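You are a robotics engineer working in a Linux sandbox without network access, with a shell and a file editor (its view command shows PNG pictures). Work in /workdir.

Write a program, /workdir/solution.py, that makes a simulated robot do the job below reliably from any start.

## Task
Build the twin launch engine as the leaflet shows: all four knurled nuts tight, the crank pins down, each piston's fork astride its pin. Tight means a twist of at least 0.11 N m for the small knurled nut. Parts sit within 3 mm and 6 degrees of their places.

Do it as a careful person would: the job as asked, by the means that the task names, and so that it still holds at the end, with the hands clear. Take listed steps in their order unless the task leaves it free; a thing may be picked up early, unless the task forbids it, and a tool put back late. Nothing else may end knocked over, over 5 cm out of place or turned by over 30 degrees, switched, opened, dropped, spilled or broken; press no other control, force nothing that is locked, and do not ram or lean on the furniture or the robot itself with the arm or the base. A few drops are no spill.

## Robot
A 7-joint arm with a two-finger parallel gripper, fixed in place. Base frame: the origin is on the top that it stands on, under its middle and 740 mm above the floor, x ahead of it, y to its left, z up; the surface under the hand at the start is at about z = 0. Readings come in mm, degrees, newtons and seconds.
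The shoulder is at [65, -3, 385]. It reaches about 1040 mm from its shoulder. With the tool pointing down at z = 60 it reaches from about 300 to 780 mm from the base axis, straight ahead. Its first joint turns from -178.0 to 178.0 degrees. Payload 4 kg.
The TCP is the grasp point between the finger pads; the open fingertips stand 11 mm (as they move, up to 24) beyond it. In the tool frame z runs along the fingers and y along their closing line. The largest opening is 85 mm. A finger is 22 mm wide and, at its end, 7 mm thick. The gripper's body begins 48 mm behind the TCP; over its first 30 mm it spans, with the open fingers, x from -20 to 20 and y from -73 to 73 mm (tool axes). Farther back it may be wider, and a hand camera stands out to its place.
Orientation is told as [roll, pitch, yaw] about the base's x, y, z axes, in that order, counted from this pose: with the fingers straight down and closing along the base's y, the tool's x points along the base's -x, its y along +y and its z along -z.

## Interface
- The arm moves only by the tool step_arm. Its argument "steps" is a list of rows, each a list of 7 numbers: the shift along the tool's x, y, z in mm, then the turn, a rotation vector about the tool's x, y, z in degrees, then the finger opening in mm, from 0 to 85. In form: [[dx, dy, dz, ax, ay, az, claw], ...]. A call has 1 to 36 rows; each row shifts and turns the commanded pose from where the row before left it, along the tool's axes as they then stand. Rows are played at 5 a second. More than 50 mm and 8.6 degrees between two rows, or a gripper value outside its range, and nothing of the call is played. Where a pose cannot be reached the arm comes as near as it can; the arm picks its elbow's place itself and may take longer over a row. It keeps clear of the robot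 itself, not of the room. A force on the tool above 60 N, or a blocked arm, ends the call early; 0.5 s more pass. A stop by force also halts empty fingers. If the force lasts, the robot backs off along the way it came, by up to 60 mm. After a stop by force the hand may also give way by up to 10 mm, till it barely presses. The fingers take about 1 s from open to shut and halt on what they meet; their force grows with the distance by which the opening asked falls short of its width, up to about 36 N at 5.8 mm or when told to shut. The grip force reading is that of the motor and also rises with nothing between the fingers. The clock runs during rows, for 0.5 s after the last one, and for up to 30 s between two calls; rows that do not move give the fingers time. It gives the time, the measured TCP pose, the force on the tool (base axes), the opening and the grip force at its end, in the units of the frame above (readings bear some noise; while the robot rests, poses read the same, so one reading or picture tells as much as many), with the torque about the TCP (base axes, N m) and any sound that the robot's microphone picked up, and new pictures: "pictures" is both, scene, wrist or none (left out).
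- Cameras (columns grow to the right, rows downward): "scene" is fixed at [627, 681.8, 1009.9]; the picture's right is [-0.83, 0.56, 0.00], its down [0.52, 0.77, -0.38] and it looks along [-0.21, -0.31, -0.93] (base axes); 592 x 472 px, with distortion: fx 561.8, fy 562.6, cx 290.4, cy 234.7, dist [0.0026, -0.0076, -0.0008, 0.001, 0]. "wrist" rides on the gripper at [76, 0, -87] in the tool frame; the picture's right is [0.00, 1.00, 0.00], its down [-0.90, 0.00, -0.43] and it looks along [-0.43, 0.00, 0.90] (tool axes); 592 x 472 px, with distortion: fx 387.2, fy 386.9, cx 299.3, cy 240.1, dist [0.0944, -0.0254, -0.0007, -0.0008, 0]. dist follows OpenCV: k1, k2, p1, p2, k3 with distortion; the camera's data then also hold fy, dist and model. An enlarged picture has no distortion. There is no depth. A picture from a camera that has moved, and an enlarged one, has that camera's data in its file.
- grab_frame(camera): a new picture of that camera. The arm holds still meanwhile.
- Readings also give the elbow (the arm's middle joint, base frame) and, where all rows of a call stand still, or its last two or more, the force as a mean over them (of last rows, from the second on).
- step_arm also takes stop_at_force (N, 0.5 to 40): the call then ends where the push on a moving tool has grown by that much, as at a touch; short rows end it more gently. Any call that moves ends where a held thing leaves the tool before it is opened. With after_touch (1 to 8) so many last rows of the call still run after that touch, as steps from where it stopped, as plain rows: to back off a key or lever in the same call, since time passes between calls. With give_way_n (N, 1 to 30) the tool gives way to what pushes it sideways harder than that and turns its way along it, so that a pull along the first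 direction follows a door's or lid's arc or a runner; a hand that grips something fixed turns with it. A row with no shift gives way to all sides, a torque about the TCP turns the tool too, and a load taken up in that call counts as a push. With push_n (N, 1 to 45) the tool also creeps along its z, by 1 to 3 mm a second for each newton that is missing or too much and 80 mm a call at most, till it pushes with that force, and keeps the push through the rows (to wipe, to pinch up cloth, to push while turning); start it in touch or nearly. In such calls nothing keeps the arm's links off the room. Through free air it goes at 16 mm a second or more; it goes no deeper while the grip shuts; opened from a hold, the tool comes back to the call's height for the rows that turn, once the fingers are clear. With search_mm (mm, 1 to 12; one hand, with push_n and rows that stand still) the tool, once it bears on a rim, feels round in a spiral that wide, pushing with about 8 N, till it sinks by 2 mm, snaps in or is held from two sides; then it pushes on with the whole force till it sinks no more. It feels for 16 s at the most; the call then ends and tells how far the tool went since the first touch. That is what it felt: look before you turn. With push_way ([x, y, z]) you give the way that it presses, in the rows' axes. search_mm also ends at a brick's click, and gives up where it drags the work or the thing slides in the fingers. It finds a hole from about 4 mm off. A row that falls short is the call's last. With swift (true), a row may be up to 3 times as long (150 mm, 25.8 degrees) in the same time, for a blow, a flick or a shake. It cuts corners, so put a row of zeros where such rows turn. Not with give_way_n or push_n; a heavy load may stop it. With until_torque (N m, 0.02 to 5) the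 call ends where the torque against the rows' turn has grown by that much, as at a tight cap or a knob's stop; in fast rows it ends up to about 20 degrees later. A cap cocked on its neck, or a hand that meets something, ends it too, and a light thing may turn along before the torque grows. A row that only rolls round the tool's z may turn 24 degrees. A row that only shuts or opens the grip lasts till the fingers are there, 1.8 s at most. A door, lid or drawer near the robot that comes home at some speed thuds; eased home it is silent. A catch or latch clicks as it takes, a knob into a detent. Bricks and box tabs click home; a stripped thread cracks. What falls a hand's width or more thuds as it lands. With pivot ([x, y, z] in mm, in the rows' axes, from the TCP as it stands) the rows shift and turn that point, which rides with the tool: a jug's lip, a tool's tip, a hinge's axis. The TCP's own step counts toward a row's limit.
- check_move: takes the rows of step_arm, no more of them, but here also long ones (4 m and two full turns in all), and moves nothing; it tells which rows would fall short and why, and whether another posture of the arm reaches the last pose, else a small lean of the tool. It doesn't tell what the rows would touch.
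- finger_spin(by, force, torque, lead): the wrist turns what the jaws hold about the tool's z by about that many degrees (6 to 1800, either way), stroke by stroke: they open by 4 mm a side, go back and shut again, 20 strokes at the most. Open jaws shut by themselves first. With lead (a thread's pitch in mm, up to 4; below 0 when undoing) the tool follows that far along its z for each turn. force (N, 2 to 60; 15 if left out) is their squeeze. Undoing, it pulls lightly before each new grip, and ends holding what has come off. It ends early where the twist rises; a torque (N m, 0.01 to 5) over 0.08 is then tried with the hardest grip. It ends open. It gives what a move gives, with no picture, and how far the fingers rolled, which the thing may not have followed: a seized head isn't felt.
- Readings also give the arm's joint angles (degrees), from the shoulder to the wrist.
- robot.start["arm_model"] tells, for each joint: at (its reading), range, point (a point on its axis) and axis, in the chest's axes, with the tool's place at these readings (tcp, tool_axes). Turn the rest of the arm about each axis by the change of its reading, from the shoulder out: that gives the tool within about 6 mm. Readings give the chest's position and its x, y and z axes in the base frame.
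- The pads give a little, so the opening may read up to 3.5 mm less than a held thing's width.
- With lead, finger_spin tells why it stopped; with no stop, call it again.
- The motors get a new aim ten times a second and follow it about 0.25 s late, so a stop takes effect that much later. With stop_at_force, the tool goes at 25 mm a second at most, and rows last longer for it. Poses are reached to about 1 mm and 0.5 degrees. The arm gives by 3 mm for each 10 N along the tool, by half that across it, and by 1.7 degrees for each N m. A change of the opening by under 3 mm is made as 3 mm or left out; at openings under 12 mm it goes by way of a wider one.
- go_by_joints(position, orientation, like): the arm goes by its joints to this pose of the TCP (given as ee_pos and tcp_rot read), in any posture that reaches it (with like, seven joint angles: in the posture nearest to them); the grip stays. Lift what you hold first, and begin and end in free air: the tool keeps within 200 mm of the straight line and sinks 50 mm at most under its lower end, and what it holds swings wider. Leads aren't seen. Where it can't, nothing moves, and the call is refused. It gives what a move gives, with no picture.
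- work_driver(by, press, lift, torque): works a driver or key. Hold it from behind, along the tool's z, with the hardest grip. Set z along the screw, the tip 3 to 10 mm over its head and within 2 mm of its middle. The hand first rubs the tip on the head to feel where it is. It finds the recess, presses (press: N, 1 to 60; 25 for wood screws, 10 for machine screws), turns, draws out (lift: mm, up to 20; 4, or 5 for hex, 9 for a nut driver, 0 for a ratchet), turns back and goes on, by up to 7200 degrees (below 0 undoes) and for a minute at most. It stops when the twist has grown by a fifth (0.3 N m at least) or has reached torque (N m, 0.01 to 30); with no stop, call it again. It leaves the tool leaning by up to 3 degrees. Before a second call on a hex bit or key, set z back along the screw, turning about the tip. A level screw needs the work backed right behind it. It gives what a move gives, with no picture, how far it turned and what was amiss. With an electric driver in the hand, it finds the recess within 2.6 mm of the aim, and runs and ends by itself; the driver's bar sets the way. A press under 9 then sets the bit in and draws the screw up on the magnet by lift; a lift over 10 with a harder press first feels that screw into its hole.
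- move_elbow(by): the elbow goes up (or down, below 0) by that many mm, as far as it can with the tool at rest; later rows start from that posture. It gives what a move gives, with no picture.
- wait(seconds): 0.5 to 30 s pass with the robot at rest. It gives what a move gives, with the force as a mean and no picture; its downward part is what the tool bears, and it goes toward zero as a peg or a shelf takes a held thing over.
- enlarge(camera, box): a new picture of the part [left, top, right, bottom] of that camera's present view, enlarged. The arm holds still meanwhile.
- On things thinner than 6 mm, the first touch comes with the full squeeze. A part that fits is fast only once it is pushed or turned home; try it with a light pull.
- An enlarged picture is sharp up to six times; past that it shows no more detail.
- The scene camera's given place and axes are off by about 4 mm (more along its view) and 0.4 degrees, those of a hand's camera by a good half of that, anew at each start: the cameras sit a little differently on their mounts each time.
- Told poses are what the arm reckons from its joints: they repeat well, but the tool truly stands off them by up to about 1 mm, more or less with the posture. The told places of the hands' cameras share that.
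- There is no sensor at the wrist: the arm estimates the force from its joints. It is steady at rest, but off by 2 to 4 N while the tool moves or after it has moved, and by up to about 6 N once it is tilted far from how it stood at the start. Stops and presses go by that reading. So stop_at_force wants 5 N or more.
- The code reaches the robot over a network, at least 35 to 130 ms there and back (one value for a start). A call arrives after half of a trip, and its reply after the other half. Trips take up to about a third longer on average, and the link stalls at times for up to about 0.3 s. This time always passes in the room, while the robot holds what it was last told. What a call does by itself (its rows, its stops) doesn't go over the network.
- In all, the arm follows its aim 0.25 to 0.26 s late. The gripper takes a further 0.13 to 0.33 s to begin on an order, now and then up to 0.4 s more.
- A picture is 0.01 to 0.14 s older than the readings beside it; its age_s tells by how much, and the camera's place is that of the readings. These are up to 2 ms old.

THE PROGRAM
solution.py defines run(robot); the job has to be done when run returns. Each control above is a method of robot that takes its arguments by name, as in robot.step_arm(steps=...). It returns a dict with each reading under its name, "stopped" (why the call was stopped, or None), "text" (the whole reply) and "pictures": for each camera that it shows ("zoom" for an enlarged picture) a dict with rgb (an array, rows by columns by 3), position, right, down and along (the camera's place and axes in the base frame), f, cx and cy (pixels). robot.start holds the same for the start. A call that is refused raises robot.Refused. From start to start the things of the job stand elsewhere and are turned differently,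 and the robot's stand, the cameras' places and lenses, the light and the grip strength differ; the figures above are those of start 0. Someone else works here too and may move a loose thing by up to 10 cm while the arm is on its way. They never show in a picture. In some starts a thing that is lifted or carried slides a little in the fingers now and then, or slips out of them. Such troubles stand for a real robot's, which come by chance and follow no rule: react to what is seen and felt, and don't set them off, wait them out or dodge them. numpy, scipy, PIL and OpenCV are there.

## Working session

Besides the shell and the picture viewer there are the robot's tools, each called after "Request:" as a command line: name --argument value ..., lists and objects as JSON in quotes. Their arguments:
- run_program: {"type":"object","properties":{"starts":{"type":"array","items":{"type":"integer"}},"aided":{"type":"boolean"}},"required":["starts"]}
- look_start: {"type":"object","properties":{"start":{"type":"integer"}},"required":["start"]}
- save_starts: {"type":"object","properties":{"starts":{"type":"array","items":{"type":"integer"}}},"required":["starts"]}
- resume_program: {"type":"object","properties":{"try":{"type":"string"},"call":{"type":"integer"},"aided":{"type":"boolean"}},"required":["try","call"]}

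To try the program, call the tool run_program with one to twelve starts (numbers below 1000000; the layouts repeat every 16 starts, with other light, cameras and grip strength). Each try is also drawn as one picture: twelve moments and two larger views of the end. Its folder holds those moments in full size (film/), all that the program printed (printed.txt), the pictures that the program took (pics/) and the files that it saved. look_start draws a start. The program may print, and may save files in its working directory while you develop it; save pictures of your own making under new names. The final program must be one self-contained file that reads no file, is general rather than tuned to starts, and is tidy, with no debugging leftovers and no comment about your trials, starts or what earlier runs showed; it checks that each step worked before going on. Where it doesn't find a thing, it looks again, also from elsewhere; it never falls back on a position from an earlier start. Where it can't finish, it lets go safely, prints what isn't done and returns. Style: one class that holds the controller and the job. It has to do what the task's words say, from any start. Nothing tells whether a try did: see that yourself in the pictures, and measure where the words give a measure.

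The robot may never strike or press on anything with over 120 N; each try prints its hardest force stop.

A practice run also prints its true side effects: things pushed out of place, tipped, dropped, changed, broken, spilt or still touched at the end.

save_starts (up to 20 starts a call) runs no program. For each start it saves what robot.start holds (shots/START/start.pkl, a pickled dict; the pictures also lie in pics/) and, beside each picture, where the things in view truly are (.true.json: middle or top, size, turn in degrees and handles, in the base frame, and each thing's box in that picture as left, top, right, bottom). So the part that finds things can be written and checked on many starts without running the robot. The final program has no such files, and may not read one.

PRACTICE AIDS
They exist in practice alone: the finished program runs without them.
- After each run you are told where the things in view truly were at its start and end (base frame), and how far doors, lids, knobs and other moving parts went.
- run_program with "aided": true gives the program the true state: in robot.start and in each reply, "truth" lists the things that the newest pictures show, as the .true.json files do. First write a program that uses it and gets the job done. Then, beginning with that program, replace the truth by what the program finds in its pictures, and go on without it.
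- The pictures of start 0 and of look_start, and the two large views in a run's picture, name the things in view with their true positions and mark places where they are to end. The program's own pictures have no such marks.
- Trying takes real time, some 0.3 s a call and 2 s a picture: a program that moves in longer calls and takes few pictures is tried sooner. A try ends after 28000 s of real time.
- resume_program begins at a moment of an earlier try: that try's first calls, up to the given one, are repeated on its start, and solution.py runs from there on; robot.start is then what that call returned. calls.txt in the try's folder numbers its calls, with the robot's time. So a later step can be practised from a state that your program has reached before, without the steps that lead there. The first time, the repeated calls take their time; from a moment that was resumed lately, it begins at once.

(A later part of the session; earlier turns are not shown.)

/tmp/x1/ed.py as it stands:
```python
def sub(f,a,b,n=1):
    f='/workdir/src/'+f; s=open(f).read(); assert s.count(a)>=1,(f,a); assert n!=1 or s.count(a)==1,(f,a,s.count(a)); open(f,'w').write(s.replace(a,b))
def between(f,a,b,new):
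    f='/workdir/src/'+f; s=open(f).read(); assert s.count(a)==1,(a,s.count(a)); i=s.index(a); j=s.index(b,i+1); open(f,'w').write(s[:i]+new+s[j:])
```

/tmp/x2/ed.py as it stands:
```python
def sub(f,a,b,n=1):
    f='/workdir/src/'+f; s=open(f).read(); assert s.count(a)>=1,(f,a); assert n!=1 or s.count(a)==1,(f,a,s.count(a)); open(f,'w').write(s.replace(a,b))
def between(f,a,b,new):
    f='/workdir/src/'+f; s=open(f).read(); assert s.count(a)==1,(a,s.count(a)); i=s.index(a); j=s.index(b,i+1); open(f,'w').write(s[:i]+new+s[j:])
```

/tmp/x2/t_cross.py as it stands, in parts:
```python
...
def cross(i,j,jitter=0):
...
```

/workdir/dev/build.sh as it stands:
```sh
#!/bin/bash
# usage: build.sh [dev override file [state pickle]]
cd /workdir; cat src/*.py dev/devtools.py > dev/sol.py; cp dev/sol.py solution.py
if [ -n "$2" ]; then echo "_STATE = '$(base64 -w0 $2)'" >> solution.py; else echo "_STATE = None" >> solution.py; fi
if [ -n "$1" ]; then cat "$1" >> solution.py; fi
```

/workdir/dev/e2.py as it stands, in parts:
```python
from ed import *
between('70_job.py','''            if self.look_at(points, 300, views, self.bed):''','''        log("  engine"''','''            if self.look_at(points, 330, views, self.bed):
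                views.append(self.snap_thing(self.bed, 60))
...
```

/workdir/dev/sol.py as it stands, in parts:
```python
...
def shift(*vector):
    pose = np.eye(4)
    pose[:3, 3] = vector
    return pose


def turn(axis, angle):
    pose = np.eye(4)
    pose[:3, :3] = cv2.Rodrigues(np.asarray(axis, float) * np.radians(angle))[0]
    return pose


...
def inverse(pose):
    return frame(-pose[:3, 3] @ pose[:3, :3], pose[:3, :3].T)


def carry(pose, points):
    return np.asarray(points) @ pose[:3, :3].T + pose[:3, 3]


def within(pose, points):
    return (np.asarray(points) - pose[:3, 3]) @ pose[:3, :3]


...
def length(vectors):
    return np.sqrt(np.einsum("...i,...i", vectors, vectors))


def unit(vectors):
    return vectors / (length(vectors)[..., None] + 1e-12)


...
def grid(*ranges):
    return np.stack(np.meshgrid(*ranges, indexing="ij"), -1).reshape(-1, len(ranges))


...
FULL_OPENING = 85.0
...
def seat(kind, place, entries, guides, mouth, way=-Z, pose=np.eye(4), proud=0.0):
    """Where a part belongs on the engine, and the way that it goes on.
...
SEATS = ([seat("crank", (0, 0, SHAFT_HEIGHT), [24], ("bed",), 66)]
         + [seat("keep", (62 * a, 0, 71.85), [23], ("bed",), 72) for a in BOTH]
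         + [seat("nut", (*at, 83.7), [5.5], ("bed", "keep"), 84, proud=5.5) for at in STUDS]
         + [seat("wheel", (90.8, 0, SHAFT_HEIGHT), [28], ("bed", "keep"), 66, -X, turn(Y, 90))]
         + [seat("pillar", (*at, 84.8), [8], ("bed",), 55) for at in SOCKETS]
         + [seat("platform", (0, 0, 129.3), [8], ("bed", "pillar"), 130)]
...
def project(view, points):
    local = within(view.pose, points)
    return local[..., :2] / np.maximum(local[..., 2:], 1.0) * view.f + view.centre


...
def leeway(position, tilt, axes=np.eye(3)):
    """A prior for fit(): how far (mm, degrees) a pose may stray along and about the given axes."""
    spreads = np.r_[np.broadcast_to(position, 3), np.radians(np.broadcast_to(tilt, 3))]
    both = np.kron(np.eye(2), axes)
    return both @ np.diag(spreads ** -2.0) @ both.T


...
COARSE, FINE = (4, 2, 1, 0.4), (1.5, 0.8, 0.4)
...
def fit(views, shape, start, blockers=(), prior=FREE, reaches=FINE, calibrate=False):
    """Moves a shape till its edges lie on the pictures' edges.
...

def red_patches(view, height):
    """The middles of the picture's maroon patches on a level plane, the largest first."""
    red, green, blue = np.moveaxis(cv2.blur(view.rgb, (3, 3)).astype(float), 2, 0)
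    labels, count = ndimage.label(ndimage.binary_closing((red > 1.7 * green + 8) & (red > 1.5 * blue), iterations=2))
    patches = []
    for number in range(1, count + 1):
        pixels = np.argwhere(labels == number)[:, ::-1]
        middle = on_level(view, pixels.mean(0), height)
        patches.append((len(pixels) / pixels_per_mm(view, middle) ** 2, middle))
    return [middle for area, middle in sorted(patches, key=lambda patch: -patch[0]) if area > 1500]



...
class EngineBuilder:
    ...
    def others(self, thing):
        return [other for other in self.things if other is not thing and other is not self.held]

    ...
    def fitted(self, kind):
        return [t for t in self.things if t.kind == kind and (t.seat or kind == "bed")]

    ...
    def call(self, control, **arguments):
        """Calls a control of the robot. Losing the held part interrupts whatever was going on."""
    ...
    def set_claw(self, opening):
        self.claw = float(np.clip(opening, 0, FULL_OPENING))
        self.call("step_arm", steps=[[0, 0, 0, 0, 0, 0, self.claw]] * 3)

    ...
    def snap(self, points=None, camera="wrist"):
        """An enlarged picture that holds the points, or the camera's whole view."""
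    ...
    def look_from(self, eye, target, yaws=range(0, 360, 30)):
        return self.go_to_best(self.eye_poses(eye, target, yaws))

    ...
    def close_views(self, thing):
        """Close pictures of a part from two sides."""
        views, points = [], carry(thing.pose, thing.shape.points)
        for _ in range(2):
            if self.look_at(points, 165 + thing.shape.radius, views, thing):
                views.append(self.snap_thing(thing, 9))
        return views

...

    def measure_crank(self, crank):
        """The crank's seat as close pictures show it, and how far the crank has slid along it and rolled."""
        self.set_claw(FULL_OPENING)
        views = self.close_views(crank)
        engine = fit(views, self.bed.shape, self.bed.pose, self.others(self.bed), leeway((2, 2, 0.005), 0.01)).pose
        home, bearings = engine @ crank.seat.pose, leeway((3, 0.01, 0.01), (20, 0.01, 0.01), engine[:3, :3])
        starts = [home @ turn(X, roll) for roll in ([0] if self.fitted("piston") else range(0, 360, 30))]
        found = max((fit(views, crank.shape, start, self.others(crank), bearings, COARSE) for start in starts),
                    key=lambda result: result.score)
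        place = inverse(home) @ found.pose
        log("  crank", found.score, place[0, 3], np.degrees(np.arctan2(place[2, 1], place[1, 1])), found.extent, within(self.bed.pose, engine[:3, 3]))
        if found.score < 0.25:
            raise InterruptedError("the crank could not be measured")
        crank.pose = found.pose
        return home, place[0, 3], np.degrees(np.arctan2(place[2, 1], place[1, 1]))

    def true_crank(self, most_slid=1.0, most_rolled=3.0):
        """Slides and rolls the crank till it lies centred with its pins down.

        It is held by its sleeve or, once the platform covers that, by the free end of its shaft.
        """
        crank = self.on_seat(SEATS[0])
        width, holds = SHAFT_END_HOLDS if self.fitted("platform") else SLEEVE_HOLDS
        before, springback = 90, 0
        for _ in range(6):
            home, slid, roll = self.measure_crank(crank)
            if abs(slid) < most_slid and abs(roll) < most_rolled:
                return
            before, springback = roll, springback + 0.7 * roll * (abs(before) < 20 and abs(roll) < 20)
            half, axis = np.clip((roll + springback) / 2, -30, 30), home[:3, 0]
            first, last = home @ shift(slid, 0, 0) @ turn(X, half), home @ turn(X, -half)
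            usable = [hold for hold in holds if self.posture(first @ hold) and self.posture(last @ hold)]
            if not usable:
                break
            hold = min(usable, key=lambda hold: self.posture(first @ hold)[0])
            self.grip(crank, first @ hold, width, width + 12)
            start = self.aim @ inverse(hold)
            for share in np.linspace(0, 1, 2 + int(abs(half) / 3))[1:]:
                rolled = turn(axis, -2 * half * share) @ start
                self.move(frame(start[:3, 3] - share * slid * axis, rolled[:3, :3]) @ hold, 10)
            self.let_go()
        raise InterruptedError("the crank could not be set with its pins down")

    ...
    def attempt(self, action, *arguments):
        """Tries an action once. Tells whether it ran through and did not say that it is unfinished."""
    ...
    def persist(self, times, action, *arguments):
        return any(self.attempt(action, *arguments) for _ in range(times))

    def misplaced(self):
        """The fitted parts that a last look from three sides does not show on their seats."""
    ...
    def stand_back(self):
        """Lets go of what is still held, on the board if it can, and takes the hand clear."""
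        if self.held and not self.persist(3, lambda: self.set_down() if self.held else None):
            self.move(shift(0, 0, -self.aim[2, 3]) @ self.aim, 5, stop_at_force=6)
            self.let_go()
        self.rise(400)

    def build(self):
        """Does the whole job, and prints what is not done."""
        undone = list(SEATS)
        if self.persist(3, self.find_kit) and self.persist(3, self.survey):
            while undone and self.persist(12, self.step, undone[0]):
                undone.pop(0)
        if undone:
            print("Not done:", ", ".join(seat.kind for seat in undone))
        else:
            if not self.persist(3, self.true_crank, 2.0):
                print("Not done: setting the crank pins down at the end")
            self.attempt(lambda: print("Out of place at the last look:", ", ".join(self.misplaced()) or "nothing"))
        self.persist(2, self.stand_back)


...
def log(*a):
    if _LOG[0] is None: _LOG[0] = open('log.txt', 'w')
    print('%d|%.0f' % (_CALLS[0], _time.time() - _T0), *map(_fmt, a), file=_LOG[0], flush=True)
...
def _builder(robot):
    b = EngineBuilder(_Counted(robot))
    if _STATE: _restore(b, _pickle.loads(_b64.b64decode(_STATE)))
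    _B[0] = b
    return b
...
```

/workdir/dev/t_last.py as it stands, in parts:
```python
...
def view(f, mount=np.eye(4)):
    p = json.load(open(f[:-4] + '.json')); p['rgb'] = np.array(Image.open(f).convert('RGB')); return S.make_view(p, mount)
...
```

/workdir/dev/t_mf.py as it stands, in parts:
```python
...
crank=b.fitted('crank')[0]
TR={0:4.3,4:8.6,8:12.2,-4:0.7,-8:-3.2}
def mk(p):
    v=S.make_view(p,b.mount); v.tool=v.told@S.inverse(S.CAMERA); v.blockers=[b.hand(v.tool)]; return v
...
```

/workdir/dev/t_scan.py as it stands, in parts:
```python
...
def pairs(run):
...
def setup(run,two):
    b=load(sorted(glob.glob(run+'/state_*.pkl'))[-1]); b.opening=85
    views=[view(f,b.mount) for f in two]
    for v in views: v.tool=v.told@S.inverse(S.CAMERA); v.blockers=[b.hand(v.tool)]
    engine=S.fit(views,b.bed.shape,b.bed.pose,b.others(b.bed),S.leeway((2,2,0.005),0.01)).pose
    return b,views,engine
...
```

```bash
cd /workdir/dev; export OMP_NUM_THREADS=1 OPENBLAS_NUM_THREADS=1; cp -r ../src ../bak/src_078; python - <<'E'
from ed import sub
sub('30_sight.py','''def red_patches(view, height):''','''def lower_rim(view, axes, near, reach):
    """The radius at which some level rods, each given by points on its axis, end on their lower side in a picture.

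    Bright rods mirror what lies under them, so that rim is the last faint step before the smooth ground.
    """
    across = unit(np.cross(axes[0, -1] - axes[0, 0], view.pose[:3, 3] - axes))
    radii = near + np.arange(-reach, reach + 1.5, 0.05)
    points = axes - radii[:, None, None, None] * across * np.sign(across[..., 2:])
    at = project(view, points).reshape(len(radii), -1, 2).astype(np.float32)
    strips = cv2.remap(np.sqrt(view.rgb.astype(np.float32) + 8), at[..., 0], at[..., 1], cv2.INTER_LINEAR)
    steps = length(ndimage.gaussian_filter1d(strips.reshape(points.shape).mean(2), 2, 0, order=1))
    steps /= steps + 0.025
    return radii[np.argmax([steps[k] @ (1 - steps[k + 7:k + 30].mean(0)) ** 2 for k in range(len(radii) - 30)])]


def crank_roll(view, pose):
    """The crank's roll away from a pose, by how far its webs stand out under its sleeve as seen from one side."""
    along, throw = np.outer(np.linspace(-1.8, 1.8, 16), X), 9
    sleeve = lower_rim(view, carry(pose, grid([-5, 0, 5], [0], [0])[:, None] + along), 9.9, 1.6)
    usual = sleeve - 2.05
    webs = lower_rim(view, carry(pose, grid([-32, -16, 16, 32], [0], [-throw])[:, None] + along), usual, 2.5)
    _, aside, above = within(pose, view.pose[:3, 3]) + throw * Z
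    slant = np.arctan2(aside, above)
    return np.degrees(np.arcsin(np.clip(np.sin(slant) + np.sign(aside) * (webs - usual) / throw, -1, 1)) - slant)


def red_patches(view, height):''')
s=open('../src/70_job.py').read()
a=s.index('    def measure_crank'); b=s.index('    def true_crank')
s=s[:a]+'''    def roll_from_the_sides(self, pose):
        """The crank's roll under the platform, once pictures from several sides agree on it."""
        rolls = []
        for heading in (-90, -115, 65, 90, 115, -65, -102, 102):
            way = turn(Z, heading) @ turn(Y, 36)
            if any(self.look_from(carry(pose @ way, far * Z), pose[:3, 3], range(0, 360, 15)) for far in (260, 220, 300)):
                self.call("wait", seconds=0.5)
                rolls.append(crank_roll(self.snap(carry(pose, grid([-37, 37], [-10, 10], [-17, 10]))), pose))
                agreed = [roll for roll in rolls if abs(roll - np.median(rolls)) < 1.8]
                log("   side", heading, rolls[-1])
                if len(agreed) >= 3:
                    return np.mean(agreed)
        raise InterruptedError("the crank's roll could not be measured")

    def measure_crank(self, crank):
        """The crank's seat as close pictures show it, and how far the crank has slid along it and rolled."""
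        self.set_claw(FULL_OPENING)
        views, covered = self.close_views(crank), self.fitted("platform")
        engine = fit(views, self.bed.shape, self.bed.pose, self.others(self.bed), leeway((2, 2, 0.005), 0.01)).pose
        home = engine @ crank.seat.pose
        bearings = leeway((3, 0.01, 0.01), (0.01 if covered else 20, 0.01, 0.01), engine[:3, :3])
        found = max((fit(views, crank.shape, home @ turn(X, roll), self.others(crank), bearings, COARSE)
                     for roll in ([0] if covered else range(0, 360, 30))), key=lambda result: result.score)
        if found.score < 0.25:
            raise InterruptedError("the crank could not be measured")
        crank.pose, place = found.pose, inverse(home) @ found.pose
        roll = self.roll_from_the_sides(crank.pose) if covered else np.degrees(np.arctan2(place[2, 1], place[1, 1]))
        log("  crank", found.score, place[0, 3], roll, found.extent, within(self.bed.pose, engine[:3, 3]))
        return home, place[0, 3], roll

'''+s[b:]
open('../src/70_job.py','w').write(s)
sub('70_job.py','''        before, springback = 90, 0
''','')
sub('70_job.py','''            before, springback = roll, springback + 0.7 * roll * (abs(before) < 20 and abs(roll) < 20)
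            half, axis = np.clip((roll + springback) / 2, -30, 30), home[:3, 0]
''','''            half, axis = np.clip(roll / 2, -30, 30), home[:3, 0]
''')
sub('70_job.py','self.persist(3, self.true_crank, 2.0)','self.persist(3, self.true_crank, 2.0, 2.5)')
E
cd ..; cat src/*.py dev/devtools.py > dev/sol.py; cd dev; cat > t_mf4.py <<'E'
import sys
__name__='m'
exec(open('t_mf.py').read())
for which in (1,):
  for tot in TR:
    print(which,TR[tot],*['%5.1f'%(crank_roll(mk(e['views'][which]),home@shift(-0.5,0,0))-TR[tot]) for e in d if e['total']==tot])
    print(which,TR[tot],*['%5.1f'%(crank_roll(mk(e['views'][which]),home@shift(0.5,0.7,-0.5))-TR[tot]) for e in d if e['total']==tot])
exec(open('t_scan.py').read().split("if __name__")[0].split('import re')[1].join(['import re','']))
for run in sorted(glob.glob('/workdir/runs/078_start*')):
    for two,r in pairs(run):
        bb,views,engine=setup(run,two); cr=bb.fitted('crank')[0]; hm=engine@S.SEATS[0].pose
        print(run[-3:],'%6.1f'%r,*['%d %5.1f'%(np.sign(within(hm,v.pose[:3,3])[1]),crank_roll(v,hm)) for v in views],end=' | ')
    print()
E
python t_mf4.py; grep -n "springback" -r ../src; grep -n "springback" -B6 -A3 ../bak/src_031/*.py | head -5
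```

```text
1 4.3   0.4  -0.5  -0.1   0.1  -0.5   0.1  -0.6   1.1
1 4.3   0.4  -0.5  -0.1  -0.3  -0.5   0.1  -0.7   0.7
1 8.6   0.0   0.7   0.1  -0.3   1.2   0.1   0.8   1.3
1 8.6   0.0   0.7   0.1   0.4   0.4   0.5   0.8   1.3
1 12.2  -0.5  -0.8  -0.9  -0.5   0.2  -0.8   0.9   0.3
1 12.2  -0.2  -0.5  -0.5  -0.2   0.2  -0.8   0.8   0.7
1 0.7   0.8   0.1   0.4   0.4   0.0   0.5   0.4   1.6
1 0.7   0.8   0.1   0.4   0.4   0.0   0.5   0.4   1.6
1 -3.2   0.2   0.0   1.0   0.2  -0.5   0.1   0.7   0.6
1 -3.2   0.2   0.0   1.0   0.2  -0.4   0.5   0.7   1.4
176   -1.5 -1  -3.7 1  -1.7 | 176    3.6 -1   3.1 1   3.8 | 176   22.5 -1  -4.5 1  -1.4 | 176  -24.6 -1 -23.9 1  -6.4 | 176  -41.7 -1  -2.4 1  -0.0 | 176   32.3 -1  10.8 1   1.0 | 176   -7.9 -1  -2.0 1  -1.7 | 176    8.5 -1  10.1 1  10.3 | 176   -3.5 -1  -4.1 1  -3.4 | 176   -3.6 -1  -4.5 1  -4.7 | 176   -0.3 -1   1.2 1  -2.0 | 
177   -4.2 -1  -4.6 1  -3.5 | 177    3.2 -1   3.0 1   4.5 | 177   -2.4 -1  -3.3 1  -2.8 | 

183   -1.9 -1   0.4 1  -1.1 | 183    5.4 -1   7.3 1   8.4 | 183   -3.2 -1  -1.6 1  -2.5 | 183   -2.4 -1  -0.8 -1  -1.1 | 
185   -2.6 -1   0.0 -1  -1.8 | 185    4.6 -1   6.1 1   3.0 | 185   -2.3 -1   0.0 -1  -0.7 | 
189   -3.2 -1  -1.2 1  -3.1 | 189    5.4 -1   7.0 -1   5.9 | 189   -3.8 -1  -3.3 1  -1.6 | 189   -0.8 -1   1.9 1  21.0 | 
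196    1.4 -1   1.9 1   1.1 | 196   -4.2 -1  -3.6 1  -3.5 | 196    3.2 -1   4.6 1   3.7 | 196    0.7 -1   2.3 1   1.8 | 
201   -0.1 -1   0.0 1   0.4 | 201    4.8 -1   6.5 -1   5.3 | 201   -1.8 -1  -1.2 -1  -1.5 | 
```

```bash
cd /workdir; cat > dev/r_end.py <<'E'


def run(robot):
    b = _builder(robot); b.aim = b.tool
    def tilt(): 
        t = robot.grab_frame(camera="scene")["truth"]; log("TILT", [(i["centre"], i["tilt"]) for i in t if "crank" in i["name"]]); return t
    tilt()
    log("END", b.attempt(b.true_crank, 2.0, 2.5)); t = tilt()
    log("ALLT", " ".join("%s:%s" % (i["name"].split()[-1], i.get("tilt")) for i in t))
    print(b.misplaced()); b.stand_back()
E
dev/build.sh dev/r_end.py /tmp/s164.pkl
```

```text
(no output)
```

Request:
resume_program --try "073_start164" --call 1041 --aided true

```text
start 164: the program ran to its end; ended at 2326 s after 76 calls; force stops 0; side effects: none; picture: runs/080_start164/film.png
truly, at the start (base frame, mm): bright twin crank middle [660.0, 61.0, 30.0], turned 135.0 degrees; brass bearing keep middle [883.0, -195.0, 18.0], turned -18.0 degrees; brass bearing keep middle [832.0, -324.0, 8.0], turned -41.0 degrees; maroon disc wheel middle [466.0, 131.0, 48.0], turned 147.0 degrees; turned pillar middle [771.0, -116.0, 61.0], turned 135.0 degrees; turned pillar middle [736.0, -152.0, 61.0], turned 135.0 degrees; turned pillar middle [738.0, -83.0, 61.0], turned 135.0 degrees; turned pillar middle [703.0, -119.0, 61.0], turned 135.0 degrees; maroon cylinder platform middle [707.0, -264.0, 24.0], turned 135.0 degrees; lagged cylinder middle [565.0, 216.0, 38.0], turned -135.0 degrees; fork-ended piston middle [389.0, 64.0, 87.0], turned 135.0 degrees; brass gland head middle [449.0, -85.0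, 23.0], turned -55.0 degrees; lagged cylinder middle [406.0, 288.0, 38.0], turned -91.0 degrees; fork-ended piston middle [325.0, 127.0, 87.0], turned 135.0 degrees; brass gland head middle [288.0, 181.0, 23.0], turned 46.0 degrees; small knurled nut middle [760.0, -211.0, 18.0], turned 7.0 degrees
truly, at the end (base frame, mm): bright twin crank middle [553.0, -30.0, 62.0], turned 135.0 degrees; brass bearing keep middle [606.0, -82.0, 72.0], turned -45.0 degrees; brass bearing keep middle [518.0, 5.0, 72.0], turned 135.0 degrees; maroon disc wheel middle [498.0, 26.0, 65.0], turned 135.0 degrees; turned pillar middle [517.0, -23.0, 85.0], turned 134.0 degrees; turned pillar middle [546.0, 7.0, 85.0], turned 123.0 degrees; turned pillar middle [578.0, -84.0, 85.0], turned 17.0 degrees; turned pillar middle [607.0, -54.0, 85.0], turned -174.0 degrees; maroon cylinder platform middle [562.0, -38.0, 129.0], turned 135.0 degrees; lagged cylinder middle [579.0, -55.0, 153.0], turned -155.0 degrees; fork-ended piston middle [579.0, -55.0, 123.0], turned 135.0 degrees; brass gland head middle [579.0, -55.0, 183.0], turned 21.0 degrees; lagged cylinder middle [545.0, -21.0, 153.0], turned 95.0 degrees; fork-ended piston middle [545.0, -21.0, 123.0], turned -45.0 degrees; brass gland head middle [545.0, -21.0, 183.0], turned 105.0 degrees; small knurled nut middle [591.0, -97.0, 84.0], turned -22.0 degrees
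[]
```

```bash
cd /workdir; grep -v sits runs/080_start164/log.txt; cat runs/080_start164/printed.txt; python dev/final.py; wc solution.py
```

```text
1044|2 TILT (((553.00 -30.00 62.00) 4))
1059|17    side -90 3.82
1062|18    side -115 4.44
1067|24    side 65 3.47
1067|24   crank 0.49 -0.35 3.91 1165.27 [-0.22 -0.53 0.00]
1074|30   pre 0.50 0.26 [-0.90 0.46 0.00]
1076|33   closed 9.90 10.00 34.20
1095|50    side -90 -0.39
1098|52    side -115 -0.38
1103|57    side 65 -0.00
1103|57   crank 0.54 -0.28 -0.26 973.92 [-0.48 0.04 0.00]
1103|57 END True
1103|58 TILT (((553.00 -30.00 62.00) 0))
1103|58 ALLT crank:0 keep:0 keep:0 wheel:11 pillar:0 pillar:0 pillar:0 pillar:0 platform:0 cylinder:0 piston:0 head:0 cylinder:0 piston:0 head:0 nut:0
[]
LONG 1932 122 if any(self.look_from(carry(pose @ way, far * Z), pose[:3, 3], range(0
NODOC __init__
2135 lines
  2134  14402 115589 solution.py
```

```bash
cd /workdir/dev; python - <<'E'
from ed import sub
sub('70_job.py','''            way = turn(Z, heading) @ turn(Y, 36)
            if any(self.look_from(carry(pose @ way, far * Z), pose[:3, 3], range(0, 360, 15)) for far in (260, 220, 300)):
''','''            eyes = carry(pose @ turn(Z, heading) @ turn(Y, 36), grid([0], [0], [260, 220, 300]))
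            if any(self.look_from(eye, pose[:3, 3], range(0, 360, 15)) for eye in eyes):
''')
E
cd ..; python dev/final.py; cp solution.py bak/final_081.py; cp -r src bak/src_081; python -c "import ast;ast.parse(open('solution.py').read())"; grep -n "log(\|_trace\|pickle\|open(" solution.py; grep -n "def grid" -A4 solution.py; sed -n '/def roll_from_the_sides/,/the job/p' solution.py
```

```text
NODOC __init__
2135 lines
844:            contrast = np.log(paper / outside)
858:    red, green, blue = np.moveaxis(np.log(colours / wood), -1, 0)
85:def grid(*ranges):
86-    return np.stack(np.meshgrid(*ranges, indexing="ij"), -1).reshape(-1, len(ranges))
87-
88-
89-# ---------------------------------------------------------------- solids
    def roll_from_the_sides(self, pose):
        """The crank's roll under the platform, once pictures from several sides agree on it."""
        rolls = []
        for heading in (-90, -115, 65, 90, 115, -65, -102, 102):
            eyes = carry(pose @ turn(Z, heading) @ turn(Y, 36), grid([0], [0], [260, 220, 300]))
            if any(self.look_from(eye, pose[:3, 3], range(0, 360, 15)) for eye in eyes):
                self.call("wait", seconds=0.5)
                rolls.append(crank_roll(self.snap(carry(pose, grid([-37, 37], [-10, 10], [-17, 10]))), pose))
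                agreed = [roll for roll in rolls if abs(roll - np.median(rolls)) < 1.8]
                if len(agreed) >= 3:
                    return np.mean(agreed)
        raise InterruptedError("the crank's roll could not be measured")

    def measure_crank(self, crank):
        """The crank's seat as close pictures show it, and how far the crank has slid along it and rolled."""
        self.set_claw(FULL_OPENING)
        views, covered = self.close_views(crank), self.fitted("platform")
        engine = fit(views, self.bed.shape, self.bed.pose, self.others(self.bed), leeway((2, 2, 0.005), 0.01)).pose
        home = engine @ crank.seat.pose
        bearings = leeway((3, 0.01, 0.01), (0.01 if covered else 20, 0.01, 0.01), engine[:3, :3])
        found = max((fit(views, crank.shape, home @ turn(X, roll), self.others(crank), bearings, COARSE)
                     for roll in ([0] if covered else range(0, 360, 30))), key=lambda result: result.score)
        if found.score < 0.25:
            raise InterruptedError("the crank could not be measured")
        crank.pose, place = found.pose, inverse(home) @ found.pose
        roll = self.roll_from_the_sides(crank.pose) if covered else np.degrees(np.arctan2(place[2, 1], place[1, 1]))
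        return home, place[0, 3], roll

    def true_crank(self, most_slid=1.0, most_rolled=3.0):
        """Slides and rolls the crank till it lies centred with its pins down.

        It is held by its sleeve or, once the platform covers that, by the free end of its shaft.
        """
        crank = self.on_seat(SEATS[0])
        width, holds = SHAFT_END_HOLDS if self.fitted("platform") else SLEEVE_HOLDS
        for _ in range(6):
            home, slid, roll = self.measure_crank(crank)
            if abs(slid) < most_slid and abs(roll) < most_rolled:
                return
            half, axis = np.clip(roll / 2, -30, 30), home[:3, 0]
            first, last = home @ shift(slid, 0, 0) @ turn(X, half), home @ turn(X, -half)
            usable = [hold for hold in holds if self.posture(first @ hold) and self.posture(last @ hold)]
            if not usable:
                break
            hold = min(usable, key=lambda hold: self.posture(first @ hold)[0])
            self.grip(crank, first @ hold, width, width + 12)
            start = self.aim @ inverse(hold)
            for share in np.linspace(0, 1, 2 + int(abs(half) / 3))[1:]:
                rolled = turn(axis, -2 * half * share) @ start
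                self.move(frame(start[:3, 3] - share * slid * axis, rolled[:3, :3]) @ hold, 10)
            self.let_go()
        raise InterruptedError("the crank could not be set with its pins down")

    # ------------------------------------------------------------ the job
```

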